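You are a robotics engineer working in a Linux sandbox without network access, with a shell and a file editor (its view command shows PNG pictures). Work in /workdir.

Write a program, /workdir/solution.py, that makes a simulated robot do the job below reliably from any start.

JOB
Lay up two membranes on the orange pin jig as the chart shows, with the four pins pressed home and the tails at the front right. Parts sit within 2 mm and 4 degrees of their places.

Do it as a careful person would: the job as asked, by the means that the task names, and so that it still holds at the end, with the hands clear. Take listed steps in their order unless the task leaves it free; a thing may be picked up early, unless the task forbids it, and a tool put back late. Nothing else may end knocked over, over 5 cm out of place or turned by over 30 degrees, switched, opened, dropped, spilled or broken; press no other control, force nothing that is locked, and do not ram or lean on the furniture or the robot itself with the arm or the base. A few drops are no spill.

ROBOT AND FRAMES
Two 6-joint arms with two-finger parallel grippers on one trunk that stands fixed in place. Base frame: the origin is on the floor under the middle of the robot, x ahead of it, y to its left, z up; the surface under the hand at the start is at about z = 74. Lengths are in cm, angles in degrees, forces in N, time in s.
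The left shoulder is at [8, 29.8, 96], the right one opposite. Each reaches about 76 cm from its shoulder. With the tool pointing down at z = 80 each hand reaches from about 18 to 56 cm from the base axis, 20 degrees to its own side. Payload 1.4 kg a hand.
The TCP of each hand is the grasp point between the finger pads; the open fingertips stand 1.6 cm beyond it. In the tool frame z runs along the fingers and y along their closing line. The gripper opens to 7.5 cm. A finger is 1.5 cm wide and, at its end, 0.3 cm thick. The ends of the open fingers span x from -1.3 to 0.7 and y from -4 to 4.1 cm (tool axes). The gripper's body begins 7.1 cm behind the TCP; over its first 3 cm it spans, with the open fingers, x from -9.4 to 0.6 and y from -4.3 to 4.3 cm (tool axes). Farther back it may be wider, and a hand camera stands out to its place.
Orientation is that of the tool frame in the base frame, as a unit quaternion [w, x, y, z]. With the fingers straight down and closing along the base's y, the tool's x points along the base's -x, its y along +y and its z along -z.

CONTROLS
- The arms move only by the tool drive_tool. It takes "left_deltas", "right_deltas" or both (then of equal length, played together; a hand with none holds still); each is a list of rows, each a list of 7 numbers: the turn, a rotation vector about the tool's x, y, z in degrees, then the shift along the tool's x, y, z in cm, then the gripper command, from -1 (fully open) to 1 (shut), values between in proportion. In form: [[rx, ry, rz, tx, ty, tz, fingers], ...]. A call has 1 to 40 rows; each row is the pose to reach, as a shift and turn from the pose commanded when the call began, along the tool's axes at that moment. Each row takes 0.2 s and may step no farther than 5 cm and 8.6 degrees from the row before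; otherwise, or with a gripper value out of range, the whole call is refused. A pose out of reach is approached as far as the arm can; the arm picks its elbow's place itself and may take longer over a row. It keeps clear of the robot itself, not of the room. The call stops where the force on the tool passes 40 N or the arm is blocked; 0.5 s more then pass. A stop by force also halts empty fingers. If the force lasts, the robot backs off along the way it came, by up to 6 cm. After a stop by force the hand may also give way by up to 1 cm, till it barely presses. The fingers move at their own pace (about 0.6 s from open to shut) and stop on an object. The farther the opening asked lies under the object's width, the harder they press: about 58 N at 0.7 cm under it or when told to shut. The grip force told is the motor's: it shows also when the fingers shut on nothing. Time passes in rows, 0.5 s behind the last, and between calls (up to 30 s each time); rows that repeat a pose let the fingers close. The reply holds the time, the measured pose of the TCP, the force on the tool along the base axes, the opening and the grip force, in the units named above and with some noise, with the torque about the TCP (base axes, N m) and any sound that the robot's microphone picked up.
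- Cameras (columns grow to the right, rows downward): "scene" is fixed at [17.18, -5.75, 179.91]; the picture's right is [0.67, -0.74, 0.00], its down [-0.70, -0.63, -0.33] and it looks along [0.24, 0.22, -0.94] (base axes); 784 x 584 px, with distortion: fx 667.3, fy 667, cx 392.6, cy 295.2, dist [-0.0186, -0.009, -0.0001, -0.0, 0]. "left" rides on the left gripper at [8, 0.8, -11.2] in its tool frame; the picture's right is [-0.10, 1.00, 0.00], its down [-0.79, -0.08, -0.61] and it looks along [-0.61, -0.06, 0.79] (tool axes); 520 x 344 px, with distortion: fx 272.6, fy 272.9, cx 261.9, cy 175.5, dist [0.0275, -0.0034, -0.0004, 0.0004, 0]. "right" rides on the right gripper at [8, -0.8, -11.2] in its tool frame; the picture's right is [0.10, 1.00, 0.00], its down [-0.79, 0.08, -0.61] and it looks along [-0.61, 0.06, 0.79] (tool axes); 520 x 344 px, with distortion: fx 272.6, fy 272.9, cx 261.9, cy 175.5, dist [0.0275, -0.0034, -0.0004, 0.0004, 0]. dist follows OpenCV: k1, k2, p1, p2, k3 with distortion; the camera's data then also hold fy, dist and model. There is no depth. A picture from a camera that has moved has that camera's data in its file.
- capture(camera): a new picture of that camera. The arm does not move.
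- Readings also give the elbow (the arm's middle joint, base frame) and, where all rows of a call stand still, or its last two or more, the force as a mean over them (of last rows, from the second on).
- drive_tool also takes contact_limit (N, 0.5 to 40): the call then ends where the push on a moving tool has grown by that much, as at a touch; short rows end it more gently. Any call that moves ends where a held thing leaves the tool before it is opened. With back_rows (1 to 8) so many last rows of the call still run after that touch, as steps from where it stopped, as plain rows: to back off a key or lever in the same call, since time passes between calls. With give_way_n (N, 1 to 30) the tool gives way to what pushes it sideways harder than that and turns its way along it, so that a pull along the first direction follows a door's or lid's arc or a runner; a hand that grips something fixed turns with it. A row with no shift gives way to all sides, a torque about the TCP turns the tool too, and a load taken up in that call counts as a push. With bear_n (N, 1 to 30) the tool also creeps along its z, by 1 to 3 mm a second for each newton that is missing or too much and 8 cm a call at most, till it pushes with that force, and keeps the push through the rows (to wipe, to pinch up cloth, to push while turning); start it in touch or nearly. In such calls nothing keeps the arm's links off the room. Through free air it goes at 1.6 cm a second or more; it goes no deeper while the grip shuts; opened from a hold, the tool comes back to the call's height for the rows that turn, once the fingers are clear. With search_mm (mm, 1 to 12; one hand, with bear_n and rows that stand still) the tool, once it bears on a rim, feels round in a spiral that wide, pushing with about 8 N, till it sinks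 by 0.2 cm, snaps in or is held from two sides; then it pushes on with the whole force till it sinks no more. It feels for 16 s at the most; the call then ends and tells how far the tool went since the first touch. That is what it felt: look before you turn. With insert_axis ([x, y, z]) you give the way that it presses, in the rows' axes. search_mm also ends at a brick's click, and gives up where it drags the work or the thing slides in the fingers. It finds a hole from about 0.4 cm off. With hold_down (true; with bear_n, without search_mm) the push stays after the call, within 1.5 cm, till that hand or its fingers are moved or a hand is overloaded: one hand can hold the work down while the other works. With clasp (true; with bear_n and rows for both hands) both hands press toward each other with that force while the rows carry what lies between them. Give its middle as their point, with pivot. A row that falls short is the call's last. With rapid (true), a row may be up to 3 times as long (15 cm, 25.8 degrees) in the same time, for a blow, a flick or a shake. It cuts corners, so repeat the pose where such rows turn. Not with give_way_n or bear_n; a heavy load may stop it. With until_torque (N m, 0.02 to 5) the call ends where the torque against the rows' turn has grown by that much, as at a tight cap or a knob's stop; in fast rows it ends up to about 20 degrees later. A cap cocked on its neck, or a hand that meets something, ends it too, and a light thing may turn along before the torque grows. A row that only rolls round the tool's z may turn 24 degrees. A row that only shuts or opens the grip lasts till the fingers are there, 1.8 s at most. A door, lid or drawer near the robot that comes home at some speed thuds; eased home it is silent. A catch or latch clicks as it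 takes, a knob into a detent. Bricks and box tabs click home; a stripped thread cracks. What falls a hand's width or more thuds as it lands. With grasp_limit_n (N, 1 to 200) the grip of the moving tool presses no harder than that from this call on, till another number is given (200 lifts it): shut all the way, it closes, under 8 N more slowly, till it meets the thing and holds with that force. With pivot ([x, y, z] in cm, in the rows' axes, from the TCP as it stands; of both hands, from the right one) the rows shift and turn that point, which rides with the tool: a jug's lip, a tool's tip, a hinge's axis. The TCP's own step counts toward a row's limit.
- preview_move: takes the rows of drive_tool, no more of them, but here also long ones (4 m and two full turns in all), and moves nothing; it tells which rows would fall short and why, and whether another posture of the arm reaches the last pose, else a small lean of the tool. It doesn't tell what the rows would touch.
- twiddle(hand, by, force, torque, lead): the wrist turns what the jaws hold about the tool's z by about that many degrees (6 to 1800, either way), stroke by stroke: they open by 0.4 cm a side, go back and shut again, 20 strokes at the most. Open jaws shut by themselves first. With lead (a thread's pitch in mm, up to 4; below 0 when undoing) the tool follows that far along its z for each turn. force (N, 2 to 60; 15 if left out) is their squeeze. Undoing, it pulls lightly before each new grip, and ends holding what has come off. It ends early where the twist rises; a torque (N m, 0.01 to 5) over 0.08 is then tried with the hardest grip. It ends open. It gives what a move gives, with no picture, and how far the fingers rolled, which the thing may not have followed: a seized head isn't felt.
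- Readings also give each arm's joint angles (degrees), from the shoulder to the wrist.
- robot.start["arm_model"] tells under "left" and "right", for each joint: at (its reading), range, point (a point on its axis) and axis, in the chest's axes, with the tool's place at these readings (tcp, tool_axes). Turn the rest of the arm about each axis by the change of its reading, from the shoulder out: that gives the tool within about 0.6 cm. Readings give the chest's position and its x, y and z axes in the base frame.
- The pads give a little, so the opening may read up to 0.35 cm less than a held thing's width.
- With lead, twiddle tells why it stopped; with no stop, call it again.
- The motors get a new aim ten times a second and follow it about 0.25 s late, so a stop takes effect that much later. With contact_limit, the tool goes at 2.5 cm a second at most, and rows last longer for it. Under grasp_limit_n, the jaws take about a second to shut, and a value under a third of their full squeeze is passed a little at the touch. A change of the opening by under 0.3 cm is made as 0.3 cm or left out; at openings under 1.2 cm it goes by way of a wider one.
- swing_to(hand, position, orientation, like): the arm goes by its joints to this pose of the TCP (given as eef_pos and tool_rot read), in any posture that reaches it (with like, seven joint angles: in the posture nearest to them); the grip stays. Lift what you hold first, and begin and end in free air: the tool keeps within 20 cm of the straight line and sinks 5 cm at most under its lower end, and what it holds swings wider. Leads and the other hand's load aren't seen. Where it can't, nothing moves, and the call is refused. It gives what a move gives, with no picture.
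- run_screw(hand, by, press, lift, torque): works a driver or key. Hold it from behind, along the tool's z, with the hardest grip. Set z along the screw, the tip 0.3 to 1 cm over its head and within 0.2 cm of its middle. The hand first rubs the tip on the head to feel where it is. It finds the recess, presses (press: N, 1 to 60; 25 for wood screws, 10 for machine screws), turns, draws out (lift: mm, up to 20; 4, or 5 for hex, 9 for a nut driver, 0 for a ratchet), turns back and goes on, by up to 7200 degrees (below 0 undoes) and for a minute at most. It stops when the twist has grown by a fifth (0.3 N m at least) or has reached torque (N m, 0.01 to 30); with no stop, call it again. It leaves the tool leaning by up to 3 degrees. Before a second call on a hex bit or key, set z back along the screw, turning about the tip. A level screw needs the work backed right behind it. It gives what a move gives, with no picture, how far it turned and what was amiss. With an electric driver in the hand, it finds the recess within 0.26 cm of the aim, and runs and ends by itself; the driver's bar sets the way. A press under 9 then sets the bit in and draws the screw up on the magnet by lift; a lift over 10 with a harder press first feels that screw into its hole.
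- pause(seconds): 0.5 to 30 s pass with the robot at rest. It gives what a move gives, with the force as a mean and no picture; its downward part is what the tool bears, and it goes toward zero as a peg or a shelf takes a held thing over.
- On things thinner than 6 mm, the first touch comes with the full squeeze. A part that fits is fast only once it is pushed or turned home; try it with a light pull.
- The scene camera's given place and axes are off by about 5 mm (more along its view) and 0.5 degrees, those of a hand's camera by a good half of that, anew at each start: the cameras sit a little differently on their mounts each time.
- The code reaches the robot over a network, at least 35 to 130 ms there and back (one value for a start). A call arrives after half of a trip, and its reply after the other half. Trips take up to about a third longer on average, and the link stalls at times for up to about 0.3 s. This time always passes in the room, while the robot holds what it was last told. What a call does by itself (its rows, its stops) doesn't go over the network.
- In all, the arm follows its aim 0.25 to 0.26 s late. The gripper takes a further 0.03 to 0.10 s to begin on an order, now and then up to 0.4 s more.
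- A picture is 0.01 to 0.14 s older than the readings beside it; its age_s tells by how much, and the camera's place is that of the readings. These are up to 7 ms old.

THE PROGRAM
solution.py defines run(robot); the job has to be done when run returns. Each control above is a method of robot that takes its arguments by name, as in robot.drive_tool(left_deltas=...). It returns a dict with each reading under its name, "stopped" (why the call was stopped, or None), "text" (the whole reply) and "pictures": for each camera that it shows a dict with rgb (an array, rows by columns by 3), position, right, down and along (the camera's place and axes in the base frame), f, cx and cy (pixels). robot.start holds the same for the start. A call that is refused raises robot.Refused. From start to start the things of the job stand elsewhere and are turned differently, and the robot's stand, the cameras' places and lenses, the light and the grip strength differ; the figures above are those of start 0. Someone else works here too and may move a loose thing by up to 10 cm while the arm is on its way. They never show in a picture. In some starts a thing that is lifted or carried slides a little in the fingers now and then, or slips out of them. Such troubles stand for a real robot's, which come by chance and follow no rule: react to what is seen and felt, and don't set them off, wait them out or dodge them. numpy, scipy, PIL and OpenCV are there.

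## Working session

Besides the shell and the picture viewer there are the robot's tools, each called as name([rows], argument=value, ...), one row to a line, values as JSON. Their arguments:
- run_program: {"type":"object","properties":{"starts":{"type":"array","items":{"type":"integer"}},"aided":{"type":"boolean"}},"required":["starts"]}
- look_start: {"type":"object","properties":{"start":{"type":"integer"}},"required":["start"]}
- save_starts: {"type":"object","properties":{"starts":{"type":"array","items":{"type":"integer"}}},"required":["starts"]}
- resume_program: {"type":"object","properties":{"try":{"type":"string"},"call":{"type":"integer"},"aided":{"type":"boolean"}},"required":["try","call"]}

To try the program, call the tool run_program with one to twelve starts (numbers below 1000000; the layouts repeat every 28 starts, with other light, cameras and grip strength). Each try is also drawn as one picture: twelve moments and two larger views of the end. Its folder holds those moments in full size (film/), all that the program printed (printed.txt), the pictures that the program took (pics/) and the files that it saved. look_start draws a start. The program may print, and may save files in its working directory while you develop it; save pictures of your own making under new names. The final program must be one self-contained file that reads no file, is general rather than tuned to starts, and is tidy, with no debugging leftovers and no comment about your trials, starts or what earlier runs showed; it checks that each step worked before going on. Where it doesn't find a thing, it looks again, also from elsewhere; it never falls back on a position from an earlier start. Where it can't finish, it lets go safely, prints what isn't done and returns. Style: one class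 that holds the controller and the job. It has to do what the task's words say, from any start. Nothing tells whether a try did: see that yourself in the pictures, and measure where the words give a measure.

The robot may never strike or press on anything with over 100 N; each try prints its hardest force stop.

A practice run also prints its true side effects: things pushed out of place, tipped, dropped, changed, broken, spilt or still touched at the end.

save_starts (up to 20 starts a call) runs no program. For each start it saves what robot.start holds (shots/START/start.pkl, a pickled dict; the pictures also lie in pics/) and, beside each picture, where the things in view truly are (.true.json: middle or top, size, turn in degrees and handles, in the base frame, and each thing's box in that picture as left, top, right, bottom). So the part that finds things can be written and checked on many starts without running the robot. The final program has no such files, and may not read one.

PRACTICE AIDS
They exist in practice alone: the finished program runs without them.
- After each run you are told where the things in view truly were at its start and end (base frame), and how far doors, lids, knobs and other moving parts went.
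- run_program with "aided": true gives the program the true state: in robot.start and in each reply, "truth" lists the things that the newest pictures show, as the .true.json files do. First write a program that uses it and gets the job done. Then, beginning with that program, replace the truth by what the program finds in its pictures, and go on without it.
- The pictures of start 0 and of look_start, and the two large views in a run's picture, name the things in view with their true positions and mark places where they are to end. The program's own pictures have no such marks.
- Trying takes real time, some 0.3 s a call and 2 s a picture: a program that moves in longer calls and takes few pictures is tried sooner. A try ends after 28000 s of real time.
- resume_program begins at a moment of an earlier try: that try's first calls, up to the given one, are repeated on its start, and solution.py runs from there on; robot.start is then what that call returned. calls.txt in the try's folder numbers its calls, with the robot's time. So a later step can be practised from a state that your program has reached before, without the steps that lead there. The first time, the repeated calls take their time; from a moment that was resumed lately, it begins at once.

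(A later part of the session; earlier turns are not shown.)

View /workdir/runs/075_start1108/film.png

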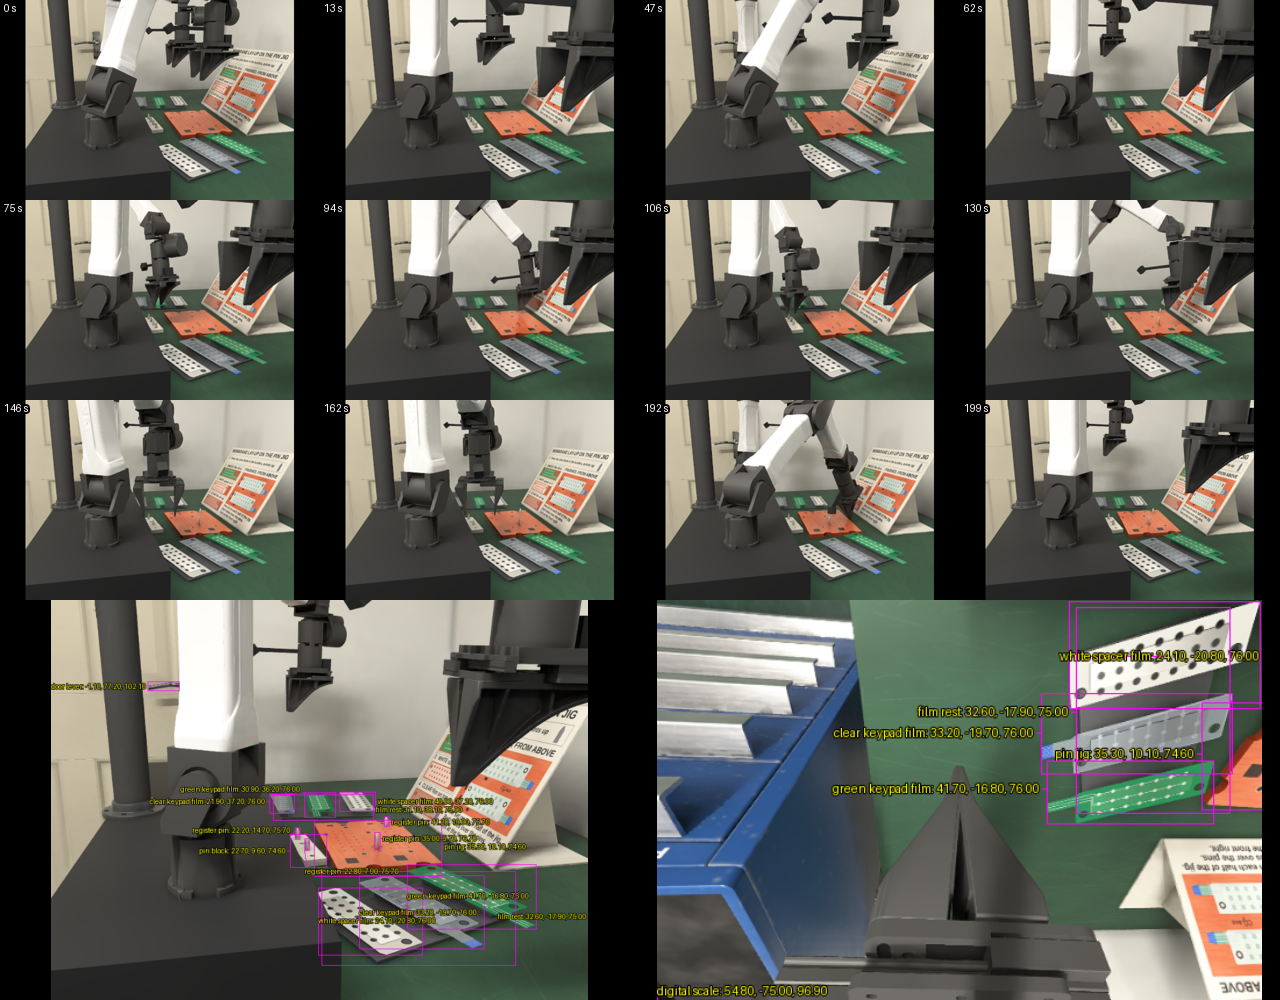

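```bash
cd /workdir && cat show.py && cat replay.py && grep -n "def " p1_vision.py p2_arm.py p3_job.py | cut -c1-150
```

```text
# python3 show.py RUN[_START] cols scale [crop x0,y0,x1,y1] idx...
import sys,pickle,glob,numpy as np,cv2
def folder(run):
    a=str(run).split('_'); return glob.glob(f'/workdir/runs/{int(a[0]):03d}_start{a[1] if len(a)>1 else "*"}')[0]
def load(run,notes=False):
    L=pickle.load(open(folder(run)+'/log2.pkl','rb'))
    for n,k,r in L[0]:
        for p in r.get('pictures',{}).values(): p['rgb']=cv2.imdecode(p['rgb'],-1)
    return L if notes else L[0]
def grid(ims,cols,out='/workdir/pics/a.png'):
    h=max(i.shape[0] for i in ims); w=max(i.shape[1] for i in ims)
    M=np.zeros((h*((len(ims)+cols-1)//cols),w*cols,3),np.uint8)
    for k,i in enumerate(ims): M[h*(k//cols):h*(k//cols)+i.shape[0],w*(k%cols):w*(k%cols)+i.shape[1]]=i
    cv2.imwrite(out,M[...,::-1])
if __name__=='__main__':
    L=load(sys.argv[1]); cols=int(sys.argv[2]); sc=float(sys.argv[3]); a=sys.argv[4:]; crop=None
    if ',' in a[0]: crop=list(map(int,a.pop(0).split(',')))
    ims=[]
    for i in a:
        if ':' in i: r,i=i.split(':'); L=load(r)
        i=int(i)
        while L[i][0]!='capture': i+=1
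        im=np.array(list(L[i][2]['pictures'].values())[0]['rgb'])
        if crop: im=im[crop[1]:crop[3],crop[0]:crop[2]]
        im=cv2.resize(im,None,fx=sc,fy=sc,interpolation=cv2.INTER_CUBIC if sc>=1 else cv2.INTER_AREA); cv2.putText(im,str(i),(3,16),0,.55,(255,255,0),2); ims.append(im)
    grid(ims,cols)
import solution as S
from solution import *
from show import load, grid
class Stop(BaseException): pass
class Replay:
    Refused=type('Refused',(Exception,),{})
    def __init__(s,L,last): s.L=L; s.i=0; s.last=last; s.start=L[0][2]
    def __getattr__(s,name):
        def call(**k):
            s.i+=1
            if s.i>s.last: raise Stop()
            assert s.L[s.i][0]==name,(s.i,name,s.L[s.i][0])
            return s.L[s.i][2]
        return call
def replay(run,last,hook=None,quiet=True):
    L=load(run); R=Replay(L,last); job=MembraneJob(R)
    job.note=(lambda *a:None) if quiet else (lambda *a:print(R.i,*a))
    if hook: hook(job,R)
    try: job.work()
    except Stop: pass
    return job,L
def draw(view,frame,model,col=(255,0,0),im=None,sc=2):
    if im is None: im=cv2.resize(view.rgb.astype(np.uint8),None,fx=sc,fy=sc,interpolation=cv2.INTER_CUBIC)
    for p in project(view,apply(frame,model[:,:3])): cv2.circle(im,tuple(int(round(x)) for x in (p+0.5)*sc-0.5),1,col,-1)
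    return im
p1_vision.py:46:def pose(rotation=None, position=(0, 0, 0)):
p1_vision.py:54:def shift(x=0.0, y=0.0, z=0.0):
p1_vision.py:58:def turn(x=0.0, y=0.0, z=0.0):
p1_vision.py:63:def level(x, y, z, yaw):
p1_vision.py:67:def rotation_vector(matrix):
p1_vision.py:71:def yaw_of(matrix):
p1_vision.py:75:def tilt_of(matrix):
p1_vision.py:79:def wrap(angle):
p1_vision.py:83:def apply(matrix, points):
p1_vision.py:87:def upright(matrix):
p1_vision.py:93:def footprint(kind, margin=0.0):
p1_vision.py:99:def beyond(kind, points):
p1_vision.py:105:def covers(kind, points, margin=0.0):
p1_vision.py:110:def distance(first, second):
p1_vision.py:115:def flattened(frame, height=None):
p1_vision.py:119:def laid_pose(kind, index):
p1_vision.py:124:def holes_off(frame):
p1_vision.py:131:def pushed_jig(frame, spot, way):
p1_vision.py:147:def circle_edges(x, y, radius, bright, group, count=6):
p1_vision.py:153:def line_edges(start, end, group, step=0.6):
p1_vision.py:163:def box_edges(x0, x1, y0, y1, bright, group, step=0.6):
p1_vision.py:168:def dot_edges(x, y, radius, bright):
p1_vision.py:172:def film_model(kind):
p1_vision.py:186:def jig_model():
p1_vision.py:197:def block_models(eye):
p1_vision.py:199:    def toward(edges):
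p1_vision.py:208:def laid_edges(kind, index):
p1_vision.py:226:def make_view(picture):
p1_vision.py:241:def project(view, points):
p1_vision.py:253:def sample(image, pixels):
p1_vision.py:260:def in_sight(view, pixels, margin=2):
p1_vision.py:266:def hide(view, frame, points, margin=3):
p1_vision.py:273:def hide_fingers(view, tool, width):
p1_vision.py:282:def hide_edges(view, frame, kind):
p1_vision.py:290:def plane_pixels(view, plane, half, density):
p1_vision.py:297:def colours_at(view, frame, points):
p1_vision.py:303:def edge_matches(view, points, across, reach, signed):
p1_vision.py:328:def track(view, frame, model, doubt=(1.5, 1.5, 5, 1, 1, 0.5), signed=True):
p1_vision.py:365:def best_fit(fits):
p1_vision.py:369:def search(view, planes, kind, model, radius, yaws, signed, count=8, density=4):
p1_vision.py:406:def kind_fits(view, frame, kind):
p1_vision.py:424:def tail_tint(view, frame, kind):
p1_vision.py:433:def find(view, kind, near, radius, yaws, model, spread=0, steady=False, signed=True):
p1_vision.py:460:def find_fingers(view, width):
p1_vision.py:476:def unlike_ground(view):
p1_vision.py:480:    def rise(values, ground, usual):
p1_vision.py:492:def pin_scores(view, inner, outer, middles, axis):
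p1_vision.py:501:    def mean(image, start, places):
p1_vision.py:514:def find_pins(view, spots, clutter):
p1_vision.py:523:    def best(spots, yaws, height):
p2_arm.py:8:def arm_geometry(model, chest):
p2_arm.py:24:def wrist_pose(heading, pitch, sideways, roll):
p2_arm.py:28:def wrist_angles(arm, tool):
p2_arm.py:37:def joints_for(arm, tool):
p2_arm.py:54:def poses_between(arm, start, end, step):
p2_arm.py:63:def bearing(arm, frame):
p2_arm.py:69:def grip_pose(x, z, heading, pitch=0.0, roll=0.0):
p2_arm.py:77:def dip(tool):
p2_arm.py:82:def digging(tool, way):
p2_arm.py:87:def finger_points(width):
p2_arm.py:94:def body_points():
p2_arm.py:100:def hand_points(width):
p3_job.py:34:    def __init__(self, robot):
p3_job.py:55:    def reading(self, hand):
p3_job.py:59:    def opening(self, hand):
p3_job.py:62:    def tool(self, hand):
p3_job.py:68:    def aim(hand, goal):
p3_job.py:72:    def slack(self, hand, goal, width):
p3_job.py:79:    def overhang(self, points):
p3_job.py:83:    def strain(self, hand, goals, width):
p3_job.py:91:    def clearance(self, points, margin=0.0, but=None):
p3_job.py:101:    def room(self, tool, width, margin, but=None):
p3_job.py:105:    def within_reach(self, hand, goal, spare=1):
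p3_job.py:114:    def drive(self, hand, goal=None, width=None, step=3.5, wait=0, **options):
p3_job.py:129:    def press(self, hand, force, goal=None, **options):
p3_job.py:134:    def shut_on_ground(self, hand, width, squeeze):
p3_job.py:139:    def holds(self, hand, kind):
p3_job.py:143:    def unload(self, hand):
p3_job.py:154:    def travel(self, hand, goal, width=None):
p3_job.py:166:        def lift(poses, back):
p3_job.py:185:    def rise(self, hand, height):
p3_job.py:188:    def let_go(self, hand, width):
p3_job.py:194:    def put_down(self, hand):
p3_job.py:196:        def over(height):
p3_job.py:218:    def park(self, hand):
p3_job.py:225:    def see(self, hand, reply=None):
p3_job.py:240:    def measure_load(self, load, view):
p3_job.py:242:        def fit_after(slide, tip, sink):
p3_job.py:260:    def add(self, kind, frame, loose=False):
p3_job.py:265:    def forget(self, part):
p3_job.py:268:    def known(self, *kinds):
p3_job.py:271:    def rest_near(self, film):
p3_job.py:274:    def films_on(self, rest):
p3_job.py:277:    def lacking(self, kind):
p3_job.py:284:    def survey(self, view, middle, radius, spread=0):
p3_job.py:299:    def look_around(self, *kinds):
p3_job.py:314:    def part(self, kind):
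p3_job.py:319:    def model_of(self, kind, eye):
p3_job.py:331:    def hide_others(self, view, film):
p3_job.py:346:    def measure(self, hand, part, view=None, gauging=False):
p3_job.py:399:    def follow(self, film):
p3_job.py:408:    def shows(self, hand, tool, part):
p3_job.py:413:    def gauge(self, hand, view, films=()):
p3_job.py:419:    def view_of(self, hand, frame, aside, height):
p3_job.py:425:    def look_at(self, hand, part):
p3_job.py:436:    def nearer_hand(self, frame):
p3_job.py:439:    def approach(self, hand, part, grip, width):
p3_job.py:469:    def overlap(self, part, frame):
p3_job.py:475:    def has_room(self, part, goal):
p3_job.py:482:    def berth(self, points):
p3_job.py:487:    def plan_stroke(self, part, spots, way):
p3_job.py:506:    def stroke(self, part, spots, way, force=None):
p3_job.py:530:    def push_jig(self, goal):
p3_job.py:532:        def cost(frame):
p3_job.py:560:    def move_block(self, goal):
p3_job.py:582:    def turn_jig(self):
p3_job.py:604:    def way_nearer(self, part, shoulder, length):
p3_job.py:611:    def ease(self, plan):
p3_job.py:634:    def nudge_jig(self, shoulder):
p3_job.py:644:    def slide_film(self, plan):
p3_job.py:670:    def is_sunk(self, film, rest):
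p3_job.py:676:    def lift_out(self, film, rest):
p3_job.py:695:    def lay_on_rib(self, film, grips, path, ribs):
p3_job.py:697:        def plan_for(hand, rib):
p3_job.py:698:            def onward(grip):
p3_job.py:720:    def on_table(self, points):
p3_job.py:724:    def settled(self, film, frame, most):
p3_job.py:730:    def pins_in(self, view, middle, radius):
p3_job.py:749:    def seated_pins(self):
p3_job.py:754:    def measure_pin(self, hand, pin, view):
p3_job.py:775:    def on_clean_spot(self, frame):
p3_job.py:778:    def examine(self, place):
p3_job.py:796:    def look_for_pin(self):
p3_job.py:821:    def low_strain(self, hand, tool, pin):
p3_job.py:830:    def plan_fallen(self, pin):
p3_job.py:835:        def grip(x, heading, pitch):
p3_job.py:855:    def move_fallen(self, pin):
p3_job.py:867:    def pin_heading(self, hand, place, pitch, part=None):
p3_job.py:881:    def plan_pin(self, bush):
p3_job.py:893:    def take_pin(self, plan):
p3_job.py:920:    def block_hangs(self, hand, block, lift):
p3_job.py:928:    def press_pin(self, hand, bush, pitch):
p3_job.py:936:        def over(spot, height):
p3_job.py:939:        def touches():
p3_job.py:942:        def look():
p3_job.py:981:    def bring_pin(self, index):
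p3_job.py:1000:    def set_pin(self, index):
p3_job.py:1018:    def half(self, index):
p3_job.py:1021:    def waiting(self, kind):
p3_job.py:1025:    def plan_lean(self, hand, place, grip):
p3_job.py:1036:    def plan_grip(self, hand, film, frame, grips, onward):
p3_job.py:1066:    def snags(self, tool, width):
p3_job.py:1072:    def plan_film(self, hand, film, index, frame):
p3_job.py:1080:    def cover(self, film, frame):
p3_job.py:1088:    def plan_layer(self, kind):
p3_job.py:1090:        def plan(film, index):
p3_job.py:1094:        def effort(plan):
p3_job.py:1103:    def take_film(self, plan):
p3_job.py:1126:    def thread_film(self, hand, index):
p3_job.py:1130:        def over(height):
p3_job.py:1134:        def look():
p3_job.py:1161:    def is_laid(self, view, film, index):
p3_job.py:1178:    def check_film(self, hand, film):
p3_job.py:1192:    def lay_film(self, kind):
p3_job.py:1222:    def prepare(self):
p3_job.py:1241:    def jig_is_turned(self):
p3_job.py:1244:    def work(self):
p3_job.py:1257:    def left_to_do(self):
p3_job.py:1265:    def run(self):
p3_job.py:1278:def run(robot):
```

```bash
cd /workdir && cat p3_job.py
```

```text
# ---------------------------------------------------------------- the job

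TRAVEL_Z, CARRY_Z = 81.9, 78.7          # the lowest point of an empty and of a loaded hand between places
FILM_CARRY_Z = 80.8                     # a film has to clear the pins even if it tips in the fingers
BODY_X, BODY_Z = 16.7, 86.0             # the hands keep ahead of the trunk, or above it
FILM_SQUEEZE, PIN_SQUEEZE, FULL_SQUEEZE = 10, 25, 200
TOUCH, REST_PUSH, PIN_PUSH = 5, 18, 28
FILM_GAP, PIN_GAP, FALLEN_GAP = 7.0, 2.6, 2.0       # openings of the fingers round a film and a pin
FILM_PLAY, FILM_STOP = 1.4, 1.1         # jaws open so much wider than a film; if they miss it they stop so far in
LAG = 1.2                               # how far pushing fingertips trail the hand, whose wrist is soft
NUDGE = 4.3                             # how far the jig or a rest is pulled to bring it within reach
BUSHES = [shift(*half) @ shift(*hole) for half in HALVES[::-1] for hole in HOLES]
CLEAN_SPOTS = [shift(-1.2, y) for y in (1.3, -3, -6, 5)]            # on the jig, away from its marks and bushes
FOOT = shift(-1.5, 0, 0.4) @ turn(y=90)                             # of a fallen pin, with z toward its point
SURE_FITS = {"jig": 0.75, "block": 0.88}                            # asked of them far from where they were
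TRIES = 12
LEANS = sorted((abs(roll) / 3 + 2 * abs(pitch), roll, pitch)        # of a film over its pins: cost, roll, pitch
               for roll in (0, 5, -5, 10, -10, 15, -15) for pitch in (0, 3, -3))
FILM_GRIPS = sorted((abs(x) / 3 + (depth < 0.8) + abs(pitch) / 10 + abs(roll) / 2, x, depth, heading, pitch, roll)
                    for x in (0, -2.5, 2.5, -5, 5) for depth in (0.55, 0.85) for heading in (0, 180)
                    for pitch in (0, 10, 20, 28, -10, -20) for roll in (0, 5, -5, 10, -10))
END_GRIPS = sorted((2 * (x > 9) + 2 * ((x > 0) != (heading > 0)) + abs(pitch) / 20 + abs(roll) / 10 + (abs(x) < 8),
                    x, 0.7, heading, pitch, roll) for x in (-8.3, -7.7, 7.7, 8.3, 11, 12) for heading in (0, 180)
                   for pitch in (0, 15, 28, -15) for roll in (0, 7, -7, 15, -15))
LOOSE_GRIPS = sorted(FILM_GRIPS + [(cost + 4, x, *rest) for cost, x, *rest in END_GRIPS if cost < 2 and x < 9])
FILM_POINTS = np.array([(x, y, 0) for x in np.linspace(-9, 9, 13) for y in (-2.8, -1.9, 0, 1.9, 2.8)])


class MembraneJob:
    """Drives both arms by what their cameras see, sets the pins and lays up the films."""

    def __init__(self, robot):
        self.robot, self.state = robot, robot.start
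        chest = np.array(robot.start["chest position"], float)
        self.hands = [SimpleNamespace(name=name, side=side, arm=arm_geometry(robot.start["arm_model"][name], chest),
                                      error=np.eye(4), gauged=False, parked=False, width=OPEN, load=None, mounts=[],
                                      watched=None)
                      for name, side in (("left", 1), ("right", -1))]
        for hand in self.hands:
            hand.mount = inv(make_view(robot.start["pictures"][hand.name]).pose) @ self.reading(hand)
            hand.lens, hand.shoulder = self.see(hand, robot.start), shift(*hand.arm.base)
        self.parts = []
        self.front, self.wall = 30.0, 42.0      # between these x there is table, with nothing tall on it
        self.sockets = list(SOCKETS)    # those that may still hold a pin
        self.lost = None                # where a pin has left the hand
        self.sides = itertools.cycle(((-35, 35), (-60, 5), (-5, 60)))       # from which to look for it
        self.pins = []                  # the bushes whose pins are home
        self.laid = [0, 0]              # how many films lie on each half
        self.seat = None                # the block's pose in the jig's frame, while it stands there

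    # ------------------------------------------------------------ moving

    def reading(self, hand):
        w, x, y, z = self.state[hand.name + "_tool_rot"]
        return pose(Rotation.from_quat([x, y, z, w]).as_matrix(), self.state[hand.name + "_eef_pos"])

    def opening(self, hand):
        return self.state[hand.name + "_width"]

    def tool(self, hand):
        """Where the tool is: its reading, less the error that the camera has shown."""
        read = self.reading(hand)
        return pose(hand.error[:3, :3] @ read[:3, :3], read[:3, 3] + hand.error[:3, 3])

    @staticmethod
    def aim(hand, goal):
        """The reading at which the tool is at `goal`."""
        return pose(hand.error[:3, :3].T @ goal[:3, :3], goal[:3, 3] - hand.error[:3, 3])

    def slack(self, hand, goal, width):
        """Positive where the arm can take this pose, clear of the trunk; in degrees, roughly."""
        aim = self.aim(hand, goal)
        points = apply(aim, hand_points(width))
        gap = np.maximum(points[:, 0] - BODY_X, np.minimum(points[:, 2] - BODY_Z, points[:, 0] - 11)).min()
        return min(joints_for(hand.arm, aim)[1], 10 * gap)

    def overhang(self, points):
        """How far each point lies beyond the free space in front of the chart."""
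        return points[:, 0] - self.wall - 0.35 * (points[:, 2] - TABLE_Z)

    def strain(self, hand, goals, width):
        """The cost of working at these poses: none with room to spare, endless beyond the arm's limits."""
        slack = min(self.slack(hand, goal, width) for goal in goals)
        points = apply(goals[0], hand_points(width))
        clear = (self.overhang(points) < 0) | (points[:, 2] < TABLE_Z + 5)
        aside = self.known("jig") and abs(goals[0][1, 3] - self.known("jig")[0].frame[1, 3]) > 24
        return max(0, 13 - slack) ** 2 / 25 if slack > 1 and (aside or clear.all()) else np.inf

    def clearance(self, points, margin=0.0, but=None):
        """How high each point is above what lies under it.  Things count as wider by the margin."""
        solids = [(part.frame, box) for part in self.parts if part is not but for box in SOLIDS[part.kind]]
        solids += [(frame, SEATED_PIN) for frame in self.seated_pins()]
        frames, boxes = (np.array(column) for column in zip(*solids))
        x, y, z = ((points - frames[:, None, :3, 3]) @ frames[:, :3, :3]).T
        x0, x1, y0, y1, top = boxes.T
        over = (x > x0 - margin) & (x < x1 + margin) & (y > y0 - margin) & (y < y1 + margin)
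        return np.minimum(np.where(over, z - top, np.inf).min(1), points[:, 2] - TABLE_Z)

    def room(self, tool, width, margin, but=None):
        """How far each of the two fingers could sink from this pose."""
        return self.clearance(apply(tool, finger_points(width)), margin, but).reshape(-1, 2).min(0)

    def within_reach(self, hand, goal, spare=1):
        """The pose itself, or else the nearest one at its height that the arm can take."""
        out = goal[:2, 3] - hand.arm.base[:2]
        for step in sorted(np.arange(-30, 12, 0.75), key=abs):
            moved = shift(*(step * out / norm(out))) @ goal
            if self.slack(hand, moved, hand.width) > spare:
                return moved
        return goal

    def drive(self, hand, goal=None, width=None, step=3.5, wait=0, **options):
        """Move in a straight line; then `wait` rows stand still."""
        hand.width = hand.width if width is None else width
        hand.parked = False
        start = self.reading(hand)
        path = poses_between(hand.arm, start, start if goal is None else self.aim(hand, goal), step)
        rows = [[*rotation_vector(move).tolist(), *move[:3, 3].tolist(), 1 - 2 * hand.width / OPEN]
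                for move in inv(start) @ path[:22]]
        self.state = self.robot.drive_tool(**{hand.name + "_deltas": rows + rows[-1:] * wait}, **options)
        if hand.load and not self.holds(hand, hand.load.kind):
            self.note("slipped", hand.load.kind, self.opening(hand), self.tool(hand)[:3, 3])
            self.unload(hand)
        elif len(path) > len(rows) and not self.state["stopped"] and "out of reach" not in self.state["text"]:
            self.drive(hand, goal, step=step, wait=wait, **options)

    def press(self, hand, force, goal=None, **options):
        """Bear straight down with this force, standing still or on the way to `goal`."""
        downward = self.tool(hand)[:3, :3].T @ (0, 0, -1)
        self.drive(hand, goal, step=0.5, bear_n=force, insert_axis=downward.tolist(), **options)

    def shut_on_ground(self, hand, width, squeeze):
        """Shut the fingers with their tips sliding over what is under them."""
        self.press(hand, TOUCH, wait=6)
        self.press(hand, TOUCH, width=width, wait=6, grasp_limit_n=squeeze)

    def holds(self, hand, kind):
        """Whether a part of this kind is between the shut fingers."""
        return any(abs(self.opening(hand) - width) < 0.5 for width in GRIP_WIDTHS[kind])

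    def unload(self, hand):
        """Note that the load has left the hand, and where."""
        load, hand.load = hand.load, None
        last = self.tool(hand) @ load.frame
        if load.kind in LAYERS:
            self.add(load.kind, flattened(last, PLATE_Z), loose=True)
        elif load.kind == "block":
            self.add("block", flattened(last, (load.origin @ load.frame)[2, 3]))
        else:
            self.lost = shift(*last[:2, 3], PLATE_Z)

    def travel(self, hand, goal, width=None):
        """Go to a pose, above everything that lies on the table and in front of the chart."""
        for other in self.hands:
            if other is not hand and not other.parked and goal[1, 3] * hand.side < 40:
                self.park(other)
        start, load, hand.watched = self.tool(hand), hand.load, None
        outline, floor = hand_points(OPEN), TRAVEL_Z
        if load:
            underside = load.frame @ shift(z=(TABLE_Z - PLATE_Z) * (load.kind == "block"))
            outline = np.vstack([hand_points(hand.width), apply(underside, footprint(load.kind))])
            floor, width = FILM_CARRY_Z if load.kind in LAYERS else CARRY_Z, None

        def lift(poses, back):
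            points = np.vstack([apply(tool, outline) for tool in poses])
            return shift(-back * max(0.0, self.overhang(points).max() + 1), 0, max(0.0, floor - points[:, 2].min()))

        way = [lift([end], False) @ end for end in (start, goal)]
        if distance(start, goal) > 12 or norm(rotation_vector(inv(start) @ goal)) > 25:
            ends = [self.within_reach(hand, lift([end], True) @ end) for end in way]
            ends = lift(poses_between(hand.arm, *ends, 4), True) @ ends
            tightest = min(poses_between(hand.arm, *ends, 4), key=lambda tool: self.slack(hand, tool, hand.width))
            detour = [self.within_reach(hand, tightest, 4)] * bool(self.slack(hand, tightest, hand.width) < 0)
            way[1:1] = [ends[0], *detour, ends[1]]
        for count, point in enumerate(way + [goal]):
            point = self.within_reach(hand, point)
            move = inv(self.tool(hand)) @ point
            if hand.load is load and (norm(move[:3, 3]) > 0.8 or norm(rotation_vector(move)) > 3):
                self.drive(hand, point, width if count else None)
        if width is not None and abs(self.opening(hand) - width) > 0.3:
            self.drive(hand, width=width, wait=1)

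    def rise(self, hand, height):
        self.drive(hand, shift(z=height) @ self.tool(hand), step=1.0)

    def let_go(self, hand, width):
        if hand.load:
            self.unload(hand)
        self.drive(hand, width=width, wait=2)
        self.rise(hand, 3)

    def put_down(self, hand):
        """Set the load down at its resting place; a pin's is given in the jig's frame, and found by touch."""
        def over(height):
            return shift(z=height) @ (self.part("jig").frame if is_pin else np.eye(4)) @ hand.load.origin

        is_pin = hand.load and hand.load.kind == "pin"
        if hand.load:
            self.rise(hand, 1)
        if hand.load:
            self.travel(hand, over(5))
        for height in (2, 0.7 if is_pin else 0.1):
            if hand.load:
                self.gauge(hand, self.see(hand))
                self.drive(hand, over(height), step=0.6, wait=1)
        if hand.load and is_pin:
            self.press(hand, TOUCH, wait=8)
            self.note("set down", (self.tool(hand) @ hand.load.frame)[:3, 3] if hand.load else 0, (self.tool(hand) @ hand.load.frame)[:3, 2] if hand.load else 0, self.state[hand.name + "_force"], self.state[hand.name + "_wrist_torque"])
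        if hand.load:
            lean = tilt_of(self.tool(hand) @ hand.load.frame)
            self.let_go(hand, min(OPEN, self.opening(hand) + 1.5))
            if is_pin and lean < 20:
                self.add("pin", self.lost, loose=True)
                self.lost = None

    def park(self, hand):
        if not hand.parked:
            self.travel(hand, shift(25, 45 * hand.side, 98) @ DOWN)
            hand.parked = True

    # ------------------------------------------------------------ looking

    def see(self, hand, reply=None):
        """A picture of a hand's camera.  The first few with open fingers show how it sits on its mount."""
        view = make_view((reply or self.robot.capture(camera=hand.name))["pictures"][hand.name])
        view.tool = hand.mount
        if len(hand.mounts) < 5 and not hand.load and self.opening(hand) > FILM_GAP - 0.2:
            mount = find_fingers(view, self.opening(hand))
            if mount is not None:
                hand.mounts.append(mount[:3, 3])
                view.tool = hand.mount = pose(mount[:3, :3], np.median(hand.mounts, axis=0))
        view.pose = self.tool(hand) @ inv(view.tool)
        hide_fingers(view, view.tool, self.opening(hand))
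        if hand.load and hand.load.kind in LAYERS:
            self.measure_load(hand.load, view)
        return view

    def measure_load(self, load, view):
        """See whether the held film has slid in the fingers, and hide it in the picture."""
        def fit_after(slide, tip, sink):
            tipped = shift(z=1.1) @ turn(y=tip) @ shift(z=-1.1)
            fit = track(view, view.tool @ tipped @ load.frame @ shift(slide, 0, sink), MODELS[load.kind],
                        (2, 4, 1, 0.4, 0.15, 0.4), signed=False)
            if not fit or fit.fit < 0.5:
                return None
            fit.score -= 5 * abs(slide) + abs(tip) + 6 * abs(sink)
            return fit

        fit, moves = None, ((0, 0), (0, -0.5), (5, 0), (-5, 0), (10, 0), (-10, 0), (17, 0), (-17, 0))
        for slide in (0, 1, -1, 2, -2, 3, -3):
            if not fit or fit.fit < 0.85:
                fit = best_fit([fit] + [fit_after(slide, *move) for move in moves])
        self.note("load", load.kind, *(("fit %.2f" % fit.fit, np.array(fit.share), (inv(view.tool @ load.frame) @ fit.frame)[:3, 3], rotation_vector(inv(view.tool @ load.frame) @ fit.frame)) if fit else ("not seen",)))
        if fit:
            load.frame = inv(view.tool) @ fit.frame
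        hide(view, view.tool @ load.frame, MODELS[load.kind][:, :3])

    def add(self, kind, frame, loose=False):
< truncated lines 261-993 >
...(hand, PIN_GAP)
            self.lost = None
        elif hand.load:
            self.put_down(hand)
            self.look_at(hand, self.part("jig"))
        return index in self.pins

    def set_pin(self, index):
        """Get a pin home in this bush, wherever it has to be fetched from."""
        for _ in range(3 * TRIES):
            for pin in self.known(*PINS):
                pin.misses += 1
                if pin.misses > 2:
                    self.forget(pin)
                    self.lost = pin.frame
            if self.lost is not None or not (self.sockets or self.known(*PINS)):
                self.look_for_pin()
            elif self.known("fallen"):
                self.move_fallen(self.part("fallen"))
            elif self.bring_pin(index):
                return
        raise RuntimeError("a pin could not be set")

    # ------------------------------------------------------------ films

    def half(self, index):
        return self.part("jig").frame @ shift(*HALVES[index])

    def waiting(self, kind):
        """The halves on which a film of this kind comes next."""
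        return [index for index, count in enumerate(self.laid) if count == LAYERS.index(kind)]

    def plan_lean(self, hand, place, grip):
        """The cost of the best lean of a film, held by `grip`, over a place, and that lean as a pose."""
        best = (np.inf, np.eye(4))
        for cost, roll, pitch in LEANS:
            lean = shift(y=HOLES[0][1]) @ turn(roll, pitch) @ shift(y=-HOLES[0][1])
            cost += 8 * max(0.0, dip(lean @ grip) - 1.3)
            if cost < best[0] and abs((lean @ grip)[2, 1]) < 0.27:
                cost += self.strain(hand, [place @ shift(z=height) @ lean @ grip for height in (1, 3)], FILM_GAP)
                best = min(best, (cost, lean), key=lambda entry: entry[0])
        return best

    def plan_grip(self, hand, film, frame, grips, onward):
        """The easiest of these grips on a film at this pose; `onward` gives the cost of what follows a grip."""
        best = SimpleNamespace(cost=np.inf, film=film)
        for cost, x, depth, heading, pitch, roll in grips:
            if cost >= best.cost:
                break
            y, width = (TAIL_Y, TAIL_WIDTH) if x > 9 else (0, FILM_WIDTH)
            tool, gap = frame @ shift(y=y) @ grip_pose(x, 0, heading, pitch, roll), width + FILM_PLAY
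            cost += self.strain(hand, [shift(z=height) @ tool for height in (-depth, 1.5)], gap)
            cost += 2 * max(0, film.tried.count(x) - 1)
            if cost >= best.cost or x > EXTENTS[film.kind][1]:
                continue
            rooms = np.minimum(self.room(tool, width, 0.1, film), self.room(tool, gap, 0.1, film) + 0.25)
            grounded, sink = rooms.min() < depth + 0.1, min(depth, *rooms)
            grip = shift(y=y) @ grip_pose(x, -sink, heading, pitch, roll)
            bites = -apply(grip, [(0, side * width / 2, 1.6) for side in (-1, 1)])[:, 2]
            if bites.min() < (-0.2 if grounded else 0.25):
                continue
            hovering = np.minimum(0.3 - bites, rooms - sink - 0.15).max()   # neither under the edge nor on the ground
            cost += grounded + 20 * np.clip(hovering, 0, 0.3)
            if bites.min() < 0.25:          # a film that is pinched by the very tips has to be balanced
                cost += 1 + abs(x) + 6 * self.snags(tool, width)
            cost += 3 * (self.room(tool, gap, 0.8, film).min() < sink - 0.6)
            cost += onward(grip) if cost < best.cost else 0
            if cost < best.cost:
                best = SimpleNamespace(cost=cost, film=film, hand=hand, grip=grip, grounded=grounded,
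                                       x=x, y=y, width=width)
                best.text = (x, round(float(sink), 2), heading, pitch, roll, bool(grounded))  # dev
        return best

    def snags(self, tool, width):
        """Whether a fingertip that shuts on a film of this width runs into the edge of a laid one."""
        tips = [(0, side * gap / 2, 1.6) for gap in (width + FILM_PLAY + 0.4, width - 0.4) for side in (-1, 1)]
        over = [covers("white", apply(inv(self.half(index)) @ tool, tips).T) for index in np.flatnonzero(self.laid)]
        return any((shut & ~wide).any() for wide, shut in np.reshape(over, (-1, 2, 2)))

    def plan_film(self, hand, film, index, frame):
        """The easiest grip with which a hand can take a film from this pose to a half of the jig."""
        far = max(distance(place, hand.shoulder) for place in (frame, self.half(index))) > 70
        grips = [] if far or self.cover(film, frame) else LOOSE_GRIPS if film.loose else FILM_GRIPS
        plan = self.plan_grip(hand, film, frame, grips, lambda grip: self.plan_lean(hand, self.half(index), grip)[0])
        plan.index = index
        return plan

    def cover(self, film, frame):
        """The other film, if any, that hangs over a film at this pose."""
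        for other in self.known(*LAYERS):
            points = apply(inv(other.frame) @ frame, FILM_POINTS).T
            if other is not film and (covers("white", points, -0.2) & (points[2] < -0.7)).sum() > 3:
                return other
        return None

    def plan_layer(self, kind):
        """The plan for the film of this kind that is to be laid next."""
        def plan(film, index):
            frame = self.settled(film, film.frame, 0.4 * film.loose)
            return min((self.plan_film(hand, film, index, frame) for hand in self.hands), key=lambda plan: plan.cost)

        def effort(plan):
            hand = self.hands[int(plan.film.frame[1, 3] < self.half(0)[1, 3])]
            return plan.cost if np.isfinite(plan.cost) else 100 + distance(hand.shoulder, self.half(plan.index))

        choices = [[plan(film, index) for film, index in zip(self.known(kind), order)]
                   for order in itertools.permutations(self.waiting(kind))]
        plans = min(choices, key=lambda plans: sum(map(effort, plans)))
        return min(plans, key=lambda plan: (not plan.film.loose, plan.cost))

    def take_film(self, plan):
        """Grip a film by its long edges.  Where it lies on something, the fingertips slide over that."""
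        hand, film = plan.hand, plan.film
        film.misses += 1
        film.tried.append(plan.x)
        if not self.approach(hand, film, shift(z=0.35 * plan.grounded) @ plan.grip, plan.width + FILM_PLAY):
            return
        if plan.grounded:
            self.shut_on_ground(hand, plan.width - FILM_STOP, FILM_SQUEEZE)
        else:
            self.drive(hand, width=plan.width - FILM_STOP, wait=3, grasp_limit_n=FILM_SQUEEZE)
        if not self.holds(hand, film.kind):
            self.note("empty grip", self.opening(hand))
            self.let_go(hand, plan.width + FILM_PLAY)
            film.loose = True
            self.look_at(hand, film)
            return
        self.forget(film)
        frame = inv(self.tool(hand)) @ film.frame
        frame = shift(y=-(frame @ shift(inv(frame)[0, 3], plan.y))[1, 3]) @ frame
        hand.load = SimpleNamespace(kind=film.kind, frame=frame, origin=self.tool(hand))
        self.see(hand)

    def thread_film(self, hand, index):
        """Line the held film up over a half and lower its holes onto the pins."""
        jig, film = self.part("jig"), hand.load

        def over(height):
            lean = self.plan_lean(hand, self.half(index), inv(film.frame))[1]
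            return self.half(index) @ shift(z=height) @ lean @ inv(film.frame)

        def look():
            if hand.load and self.measure(hand, jig):
                self.note("holes", (apply(inv(self.half(index)) @ self.tool(hand) @ film.frame, np.c_[HOLES, (0, 0)]) - np.c_[HOLES, (0, 0)]).ravel())
                return holes_off(inv(self.half(index)) @ self.tool(hand) @ film.frame)
            return None

        self.travel(hand, over(FILM_CARRY_Z - PLATE_Z))
        for attempt in range(TRIES):
            off = look()
            if off is None or off.aside > 4:
                return False
            if off.aside > 0.15 + 0.02 * attempt or off.lower > 3.1:
                self.drive(hand, over(2.7), step=1.5, wait=1)
                continue
            low = max(0.6, dip(shift(z=-PLATE_Z) @ over(0)) + 0.2)
            for _ in range(2):
                self.drive(hand, over(low), step=0.5, wait=1)
                off = look()
                if off is None:
                    return False
                if off.aside > 0.35 or off.upper < low + 0.3:
                    break
            if off.aside < 0.35 and off.upper < max(1.85, low + 0.3):
                return True
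            self.rise(hand, 2.3)
        return False

    def is_laid(self, view, film, index):
        """Whether the picture shows this film flat on the pins of a half, rather than perched on them."""
        kind, place = film.kind, self.part("jig").frame @ laid_pose(film.kind, index)
        fit = track(view, inv(view.pose) @ place, MODELS[kind], (3, 3, 2, 0.5, 0.5, 0.5), signed=False)
        if not (fit and kind_fits(view, fit.frame, kind) and tail_tint(view, fit.frame, kind) > TINTED):
            self.note("laid", kind, "fit %.2f" % (fit.fit if fit else 0), fit and "%.2f" % tail_tint(view, fit.frame, kind), "[]")
            return False
        off, other = holes_off(inv(place) @ view.pose @ fit.frame), None
        if kind == "clear":         # the fit may be that of the spacer under it
            self.hide_others(view, film)
            yaws = np.arange(-20, 21, 4.0)
            other = find(view, kind, place @ shift(z=1), (4, 4), yaws, MODELS[kind], 20, signed=False)
            film.frame = view.pose @ other.frame if other else film.frame
        laid = fit.fit > (0.5 if kind == "clear" else 0.72) and off.aside < 0.45 and off.upper < 0.8 and not other
        self.note("laid", kind, "fit %.2f" % fit.fit, np.array(list(vars(off).values())), "%.2f" % tail_tint(view, fit.frame, kind), other and round(other.score), "[]" * (not laid))
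        return laid

    def check_film(self, hand, film):
        """Look at a film that has left the hand.  It joins a stack if it lies flat on the pins."""
        for index in self.waiting(film.kind):
            for heading in (90, 60, 120) if distance(film.frame, self.half(index)) < 4 else ():
                jig, spot = self.part("jig"), self.half(index) @ shift(1.9, -2.5)
                view = self.view_of(hand, spot, wrap(heading - bearing(hand.arm, spot)), 12)
                view = view if self.measure(hand, jig, view) else self.look_at(hand, jig)
                if view and self.is_laid(view, film, index):
                    self.laid[index] += 1
                    self.forget(film)
                    return True
        self.look_at(hand, film)
        return False

    def lay_film(self, kind):
        """Bring one film of this kind onto a half that waits for it."""
        for _ in range(3 * TRIES):
            for hand, index in itertools.product(self.hands, self.waiting(kind)):       # a lost one may be on the jig
                if self.lacking(kind) > 0 and self.check_film(hand, self.add(kind, self.half(index), loose=True)):
                    return
            if self.lacking(kind) > 0:
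                self.look_around(kind)
            plan = self.plan_layer(kind)
            if self.ease(plan):
                continue
            if not np.isfinite(plan.cost):
                break
            self.note("film plan", kind, plan.hand.name, plan.index, plan.text, plan.film.loose, round(plan.cost, 1))
            hand = plan.hand
            self.take_film(plan)
            if hand.load:
                self.rise(hand, 2)
            for _ in range(3):
                if hand.load and self.thread_film(hand, plan.index):
                    self.let_go(hand, 6.6)
                elif hand.load:
                    self.look_at(hand, self.part("jig"))
            self.put_down(hand)
            if any(film.loose and self.check_film(hand, film) for film in self.known(kind)):
                return
        raise RuntimeError(f"a {kind} film could not be laid")

    # ------------------------------------------------------------ the whole job

    def prepare(self):
        """Find everything, and let each hand learn its error from the jig."""
        self.look_around("jig", "block", *LAYERS)
        for green in self.known("green"):
            films = [min(self.known(kind), key=lambda film: distance(film.frame, green.frame)) for kind in LAYERS]
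            middle = np.median([(inv(green.frame) @ film.frame)[1, 3] for film in films])
            rest = self.add("rest", green.frame @ shift(y=RIB_PITCH * round(middle / RIB_PITCH)))
            for film in films:
                place = inv(rest.frame) @ film.frame
                film.rib = level(0, RIB_PITCH * round(place[1, 3] / RIB_PITCH), 0, 180 * (place[0, 0] < 0))
                film.rest, film.loose = rest, distance(place, film.rib) > 6
            self.follow(green)
        for hand in self.hands[::-1]:
            for _ in range(3):
                if self.look_at(hand, self.part("jig")):
                    break
        self.wall = max(self.wall, apply(self.part("jig").frame, footprint("jig"))[:, 0].max() + 2)
        self.front = min(apply(part.frame, footprint(part.kind))[:, 0].min() for part in self.known("block", "rest"))

    def jig_is_turned(self):
        return abs(wrap(yaw_of(self.part("jig").frame) - JIG_YAW)) > 25

    def work(self):
        """The steps of the chart."""
        self.prepare()
        for index in range(len(BUSHES)):
            self.set_pin(index)
        if self.jig_is_turned():
            self.turn_jig()
        for kind in LAYERS:
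            while self.waiting(kind):
                self.lay_film(kind)
        if self.jig_is_turned():
            self.push_jig(level(*self.part("jig").frame[:3, 3], JIG_YAW))

    def left_to_do(self):
        """What the job still lacks, in words."""
        counts = {"pins to press home": len(BUSHES) - len(self.pins)}
        counts.update({f"{kind} films to lay": sum(count <= layer for count in self.laid)
                       for layer, kind in enumerate(LAYERS)})
        turning = ["the jig to turn"] if self.known("jig") and self.jig_is_turned() else []
        return [f"{what}: {count}" for what, count in counts.items() if count] + turning

    def run(self):
        """Do the job.  However it ends, set down what the hands hold and take them clear."""
        steps = [self.work] + [partial(step, hand) for step in (self.put_down, self.park) for hand in self.hands]
        for step in steps:
            try:
                step()
            except Exception as trouble:
                print("Stopped:", trouble)
                import traceback; traceback.print_exc(file=sys.stdout)  # dev
        remaining = self.left_to_do()
        print("Not done: " + "; ".join(remaining) if remaining else "Done: both membranes are laid up.")


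def run(robot):
    MembraneJob(robot).run()
```

```bash
cd /workdir && sed -n 258,470p p3_job.py
```

```text
        hide(view, view.tool @ load.frame, MODELS[load.kind][:, :3])

    def add(self, kind, frame, loose=False):
        self.parts.append(SimpleNamespace(kind=kind, frame=frame, loose=loose, rest=None, moved=0, lag=0.7,
                                          misses=0, tried=[], votes=1))
        return self.parts[-1]

    def forget(self, part):
        self.parts = [other for other in self.parts if other is not part]

    def known(self, *kinds):
        return [part for part in self.parts if part.kind in kinds]

    def rest_near(self, film):
        return next((rest for rest in self.known("rest") if distance(rest.frame, film.frame) < 21), None)

    def films_on(self, rest):
        return [film for film in self.known(*LAYERS) if film.rest is rest and not film.loose]

    def lacking(self, kind):
        """How many parts of this kind the job still needs and has not found."""
        if kind in LAYERS:
            held = sum(hand.load.kind == kind for hand in self.hands if hand.load)
            return sum(count <= LAYERS.index(kind) for count in self.laid) - len(self.known(kind)) - held
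        return 1 - len(self.known(kind)) - (kind == "block" and self.seat is not None)

    def survey(self, view, middle, radius, spread=0):
        """Note the parts in a picture that have not been found yet."""
        for part in self.known("jig", "block", *LAYERS):
            hide(view, inv(view.pose) @ part.frame, footprint(part.kind, 1))
        for kind in ("jig", "white", "green", "clear", "block"):
            height = REST_Z if kind in LAYERS else PLATE_Z
            while self.lacking(kind) > 0:
                fit = find(view, kind, level(*middle, height, 0), radius, np.arange(-180, 180, 4.0),
                           self.model_of(kind, np.array([0, 0, 100])), spread)
                self.note("survey", kind, fit and (round(fit.fit, 2), round(fit.shown, 2), (view.pose @ fit.frame)[:3, 3], yaw_of(view.pose @ fit.frame)))
                if not fit or (min(fit.fit, fit.shown) < 0.8 if kind == "block" else fit.fit < 0.62 or fit.shown < 0.5):
                    break
                self.add(kind, flattened(view.pose @ fit.frame, height), kind in LAYERS and bool(self.known("rest")))
                hide(view, fit.frame, footprint(kind))

    def look_around(self, *kinds):
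        """Look with the scene camera, then with the hands, till the parts of these kinds are found."""
        for hand in self.hands:
            self.park(hand)
        self.survey(make_view(self.robot.capture(camera="scene")["pictures"]["scene"]), (46, 10), (30, 60))
        for x, y, side in [(x, y, side) for y in (8, 38, 23) for side in (1, -1) for x in (26, 38)]:
            if all(self.lacking(kind) <= 0 for kind in kinds):
                return
            hand = self.hands[side < 0]
            self.travel(hand, shift(x, side * y, 98) @ DOWN, OPEN)
            self.survey(self.see(hand), (x + 10, side * y), (22, 28), 4)
        lost = [kind for kind in kinds if self.lacking(kind) > 0]
        if lost:
            raise RuntimeError("could not find: " + ", ".join(lost))

    def part(self, kind):
        if not self.known(kind):
            self.look_around(kind)
        return self.known(kind)[0]

    def model_of(self, kind, eye):
        """The edges of a part as seen from `eye`; on the jig, laid films take the place of what they cover."""
        model = MODELS[kind]
        for height in (0, 0.6, 1.2) if kind == "jig" and self.seat is not None else ():
            sight = model[:, :3] + (eye - model[:, :3]) * height / eye[2]
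            model = model[~covers("block", apply(inv(self.seat), sight).T, 0.5)]
        for index, (x, y) in enumerate(HALVES if kind == "jig" else ()):
            if self.laid[index]:
                covered = (abs(model[:, 1] - y) < 3.0) & (model[:, 0] - x > -9.1) & (model[:, 5] != OUTLINE)
                model = np.vstack([model[~covered], laid_edges(LAYERS[min(self.laid[index], 2) - 1], index)])
        return model

    def hide_others(self, view, film):
        """Hide what a loose film could be taken for: the chart, its twin, and the edges that show through it."""
        camera, jig = inv(view.pose), self.part("jig").frame
        twins = [other.frame for other in self.known(film.kind) if other is not film]
        for index, count in enumerate(self.laid):
            if count > LAYERS.index(film.kind):
                twins.append(jig @ laid_pose(film.kind, index))
            elif film.kind == "clear":
                hide_edges(view, camera @ jig @ laid_pose("white", index), "white")
                hide_edges(view, camera @ jig, "jig")
        for frame in twins:
            hide(view, camera @ frame, footprint(film.kind))
        chart = list(itertools.product((1, 10, 25), (-22, -7, 7, 22), (0,)))
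        hide(view, camera @ shift(self.wall, jig[1, 3], TABLE_Z), chart)

    def measure(self, hand, part, view=None, gauging=False):
        """Find a part with a hand's camera.

        The tilt and height of the jig or block, and when `gauging` of a film on its rest, show the arm's error."""
        view = view or self.see(hand)
        if part.kind in PINS:
            return self.measure_pin(hand, part, view)
        yaws = np.arange(-44, 45, 4.0)
        if part.kind in LAYERS or (part.kind == "jig" and not self.pins):
            yaws = np.r_[yaws, yaws + 180]
        fit, model = None, self.model_of(part.kind, (inv(part.frame) @ view.pose)[:3, 3])
        steady, faint = hand.watched is part, part.loose and part.kind == "clear"
        guesses = [(part.frame, 0), (part.frame, 5)]
        if part.loose:
            self.gauge(hand, view, self.films_on(self.rest_near(part)))
            self.hide_others(view, part)
            guesses += [(part.frame, 10)]
            guesses += [(flattened(part.frame, PLATE_Z + 1) @ turn(x=lean), 9) for lean in (23, -23)]
        for near, spread in guesses:
            if not fit or fit.fit < (0.85 if near is part.frame else 0.7):
                fit = best_fit([fit, find(view, part.kind, near, (12, 12), yaws, model, spread, steady, not faint)])
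        jump = inv(part.frame) @ view.pose @ fit.frame if fit else np.eye(4)
        astray = norm(jump[:2, 3]) > 3 or jump[0, 0] < 0
        if not fit or fit.fit < max(0.55, astray * SURE_FITS.get(part.kind, 0)) or fit.hit.sum() < 30:
            self.note("measure failed", hand.name, part.kind, fit and (fit.fit, fit.hit.sum()))
            return False
        seen, tcp = view.pose @ fit.frame, self.tool(hand)[:3, 3]
        found = flattened(seen, REST_Z if part.kind in LAYERS else part.frame[2, 3])
        if part.kind in LAYERS and not gauging:
            correction = np.eye(4)
        elif tilt_of(seen) > 4 + 25 * (fit.fit - 0.6):
            self.note("measure failed by tilt", hand.name, part.kind, fit.fit, tilt_of(seen))
            return False
        elif not hand.gauged and distance(found, part.frame) < 5 and abs(yaw_of(inv(found) @ part.frame)) < 9:
            correction = part.frame @ inv(seen)
        else:
            correction = shift(*tcp) @ pose((found @ inv(seen))[:3, :3]) @ shift(*-tcp)
            correction[2, 3] += (found - correction @ seen)[2, 3]
        self.note("measure", hand.name, part.kind, "fit %.2f n %d" % (fit.fit, fit.hit.sum()), np.array(fit.share), "tilt %.1f" % tilt_of(seen), "d", apply(correction, tcp) - tcp, "moved", (inv(part.frame) @ correction @ seen)[:3, 3], "%.1f" % yaw_of(inv(part.frame) @ correction @ seen), "at", (correction @ seen)[:3, 3], "%.0f" % yaw_of(correction @ seen))
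        hand.error = pose(correction[:3, :3] @ hand.error[:3, :3], hand.error[:3, 3] + apply(correction, tcp) - tcp)
        hand.gauged, hand.watched, part.frame = True, part, correction @ seen
        view.pose = self.tool(hand) @ inv(view.tool)
        if part.rest:
            tilt, off = tilt_of(part.frame), distance(part.frame, part.rest.frame @ part.rib)
            fallen = tilt > 12 or abs(part.frame[2, 3] - REST_Z) > 1.2 + 0.35 * tilt
            askew = abs((inv(part.rest.frame) @ part.frame)[1, 0]) > 0.3
            part.loose = askew or (fallen and (fit.shown > 0.7 or off > 4)) or (part.loose and off > 1.8)
            if not part.loose:
                self.follow(part)
        if part.kind == "jig":
            self.wall = max(self.wall, part.frame[0, 3] + EXTENTS["jig"][2] + 2)
        return True

    def follow(self, film):
        """A film on its rest shows where the rest and the other films on it are."""
        rest = film.rest
        if (inv(rest.frame @ film.rib) @ film.frame)[0, 0] < 0:
            film.rib = film.rib @ turn(z=180)
        rest.frame = flattened(film.frame) @ inv(film.rib)
        for other in self.films_on(rest):
            other.frame = other.frame if other is film else rest.frame @ other.rib

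    def shows(self, hand, tool, part):
        """Whether a hand's camera has enough of a part in its picture when the tool is at this pose."""
        points = apply(hand.mount @ inv(tool) @ part.frame, MODELS[part.kind][:, :3])
        return in_sight(hand.lens, project(hand.lens, points)).sum() > 80

    def gauge(self, hand, view, films=()):
        """Learn the arm's error here from one of these films, the jig or the block, if the picture shows one."""
        for part in [*films, *self.known("jig", "block")]:
            if self.shows(hand, self.tool(hand), part) and self.measure(hand, part, view, True):
                return

    def view_of(self, hand, frame, aside, height):
        """A picture of a place from this height, with the camera turned aside by so much."""
        above = flattened(frame) @ turn(z=bearing(hand.arm, frame)) @ shift(-2)
        self.travel(hand, self.within_reach(hand, above @ grip_pose(0, height, aside, 10), 14), OPEN)
        return self.see(hand)

    def look_at(self, hand, part):
        """Measure a part from a good height and give the picture; forget the part if it is not there."""
        for aside, height in ((0, 12), (35, 15), (-35, 15)):
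            view = self.view_of(hand, part.frame, aside, height)
            if self.measure(hand, part, view):
                return view
        self.forget(part)
        if part.kind == "jig":
            hand.error, hand.gauged = np.eye(4), False
        return None

    def nearer_hand(self, frame):
        return min(self.hands, key=lambda hand: distance(frame, hand.shoulder))

    def approach(self, hand, part, grip, width):
        """Lower the empty hand to `grip` (a pose in the part's frame), or onto what the part lies on.

        Gives up where the part is not where the grip was planned for."""
        planned, gap, above = part.frame, np.inf, shift(z=7) @ part.frame @ grip
        if part.kind == "jig" and not self.shows(hand, above, part):
            inward = (part.frame - above)[:2, 3]
            self.travel(hand, shift(*(9 * inward / norm(inward)), 2) @ above, width)
            self.measure(hand, part)
        self.travel(hand, shift(z=7) @ part.frame @ grip, width)
        for count, height in enumerate((2.2, 0, 0, 0, 0)):
            blind = part.kind == "jig" and not self.shows(hand, self.tool(hand), part)
            if not (blind or self.measure(hand, part)):
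                self.look_at(hand, part)
                return False
            moved, goal = inv(planned) @ part.frame, part.frame @ grip
            turned = norm(rotation_vector(moved)) > (25 if part.kind in PINS else 9 if part.loose else 12)
            if turned or norm(moved[:2, 3]) > (2.5 if part.loose else 4.5) or self.slack(hand, goal, width) < -1:
                return False
            miss, last_gap = inv(goal) @ self.tool(hand), gap
            gap, aside = (self.tool(hand) - goal)[2, 3], distance(self.tool(hand), goal)
            blocked = count > 2 and gap > max(0.25, last_gap - 0.15)
            if (abs(gap) < 0.2 and aside < 0.2 and norm(rotation_vector(miss)) < 1.5) or blocked or count == 4:
                break
            self.drive(hand, shift(z=height) @ goal, step=1.5, wait=1, **({"contact_limit": 18} if part.loose else {}))
        self.note("approached", count, "%.2f %.2f" % (gap, aside), rotation_vector(miss), blocked, self.state[hand.name + "_force"])
        return aside < 0.5 and gap < 0.7

    # ------------------------------------------------------------ sliding things over the table

    def overlap(self, part, frame):
        """The area that a part at this pose, with a margin, shares with the other things that stand on the table."""
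```

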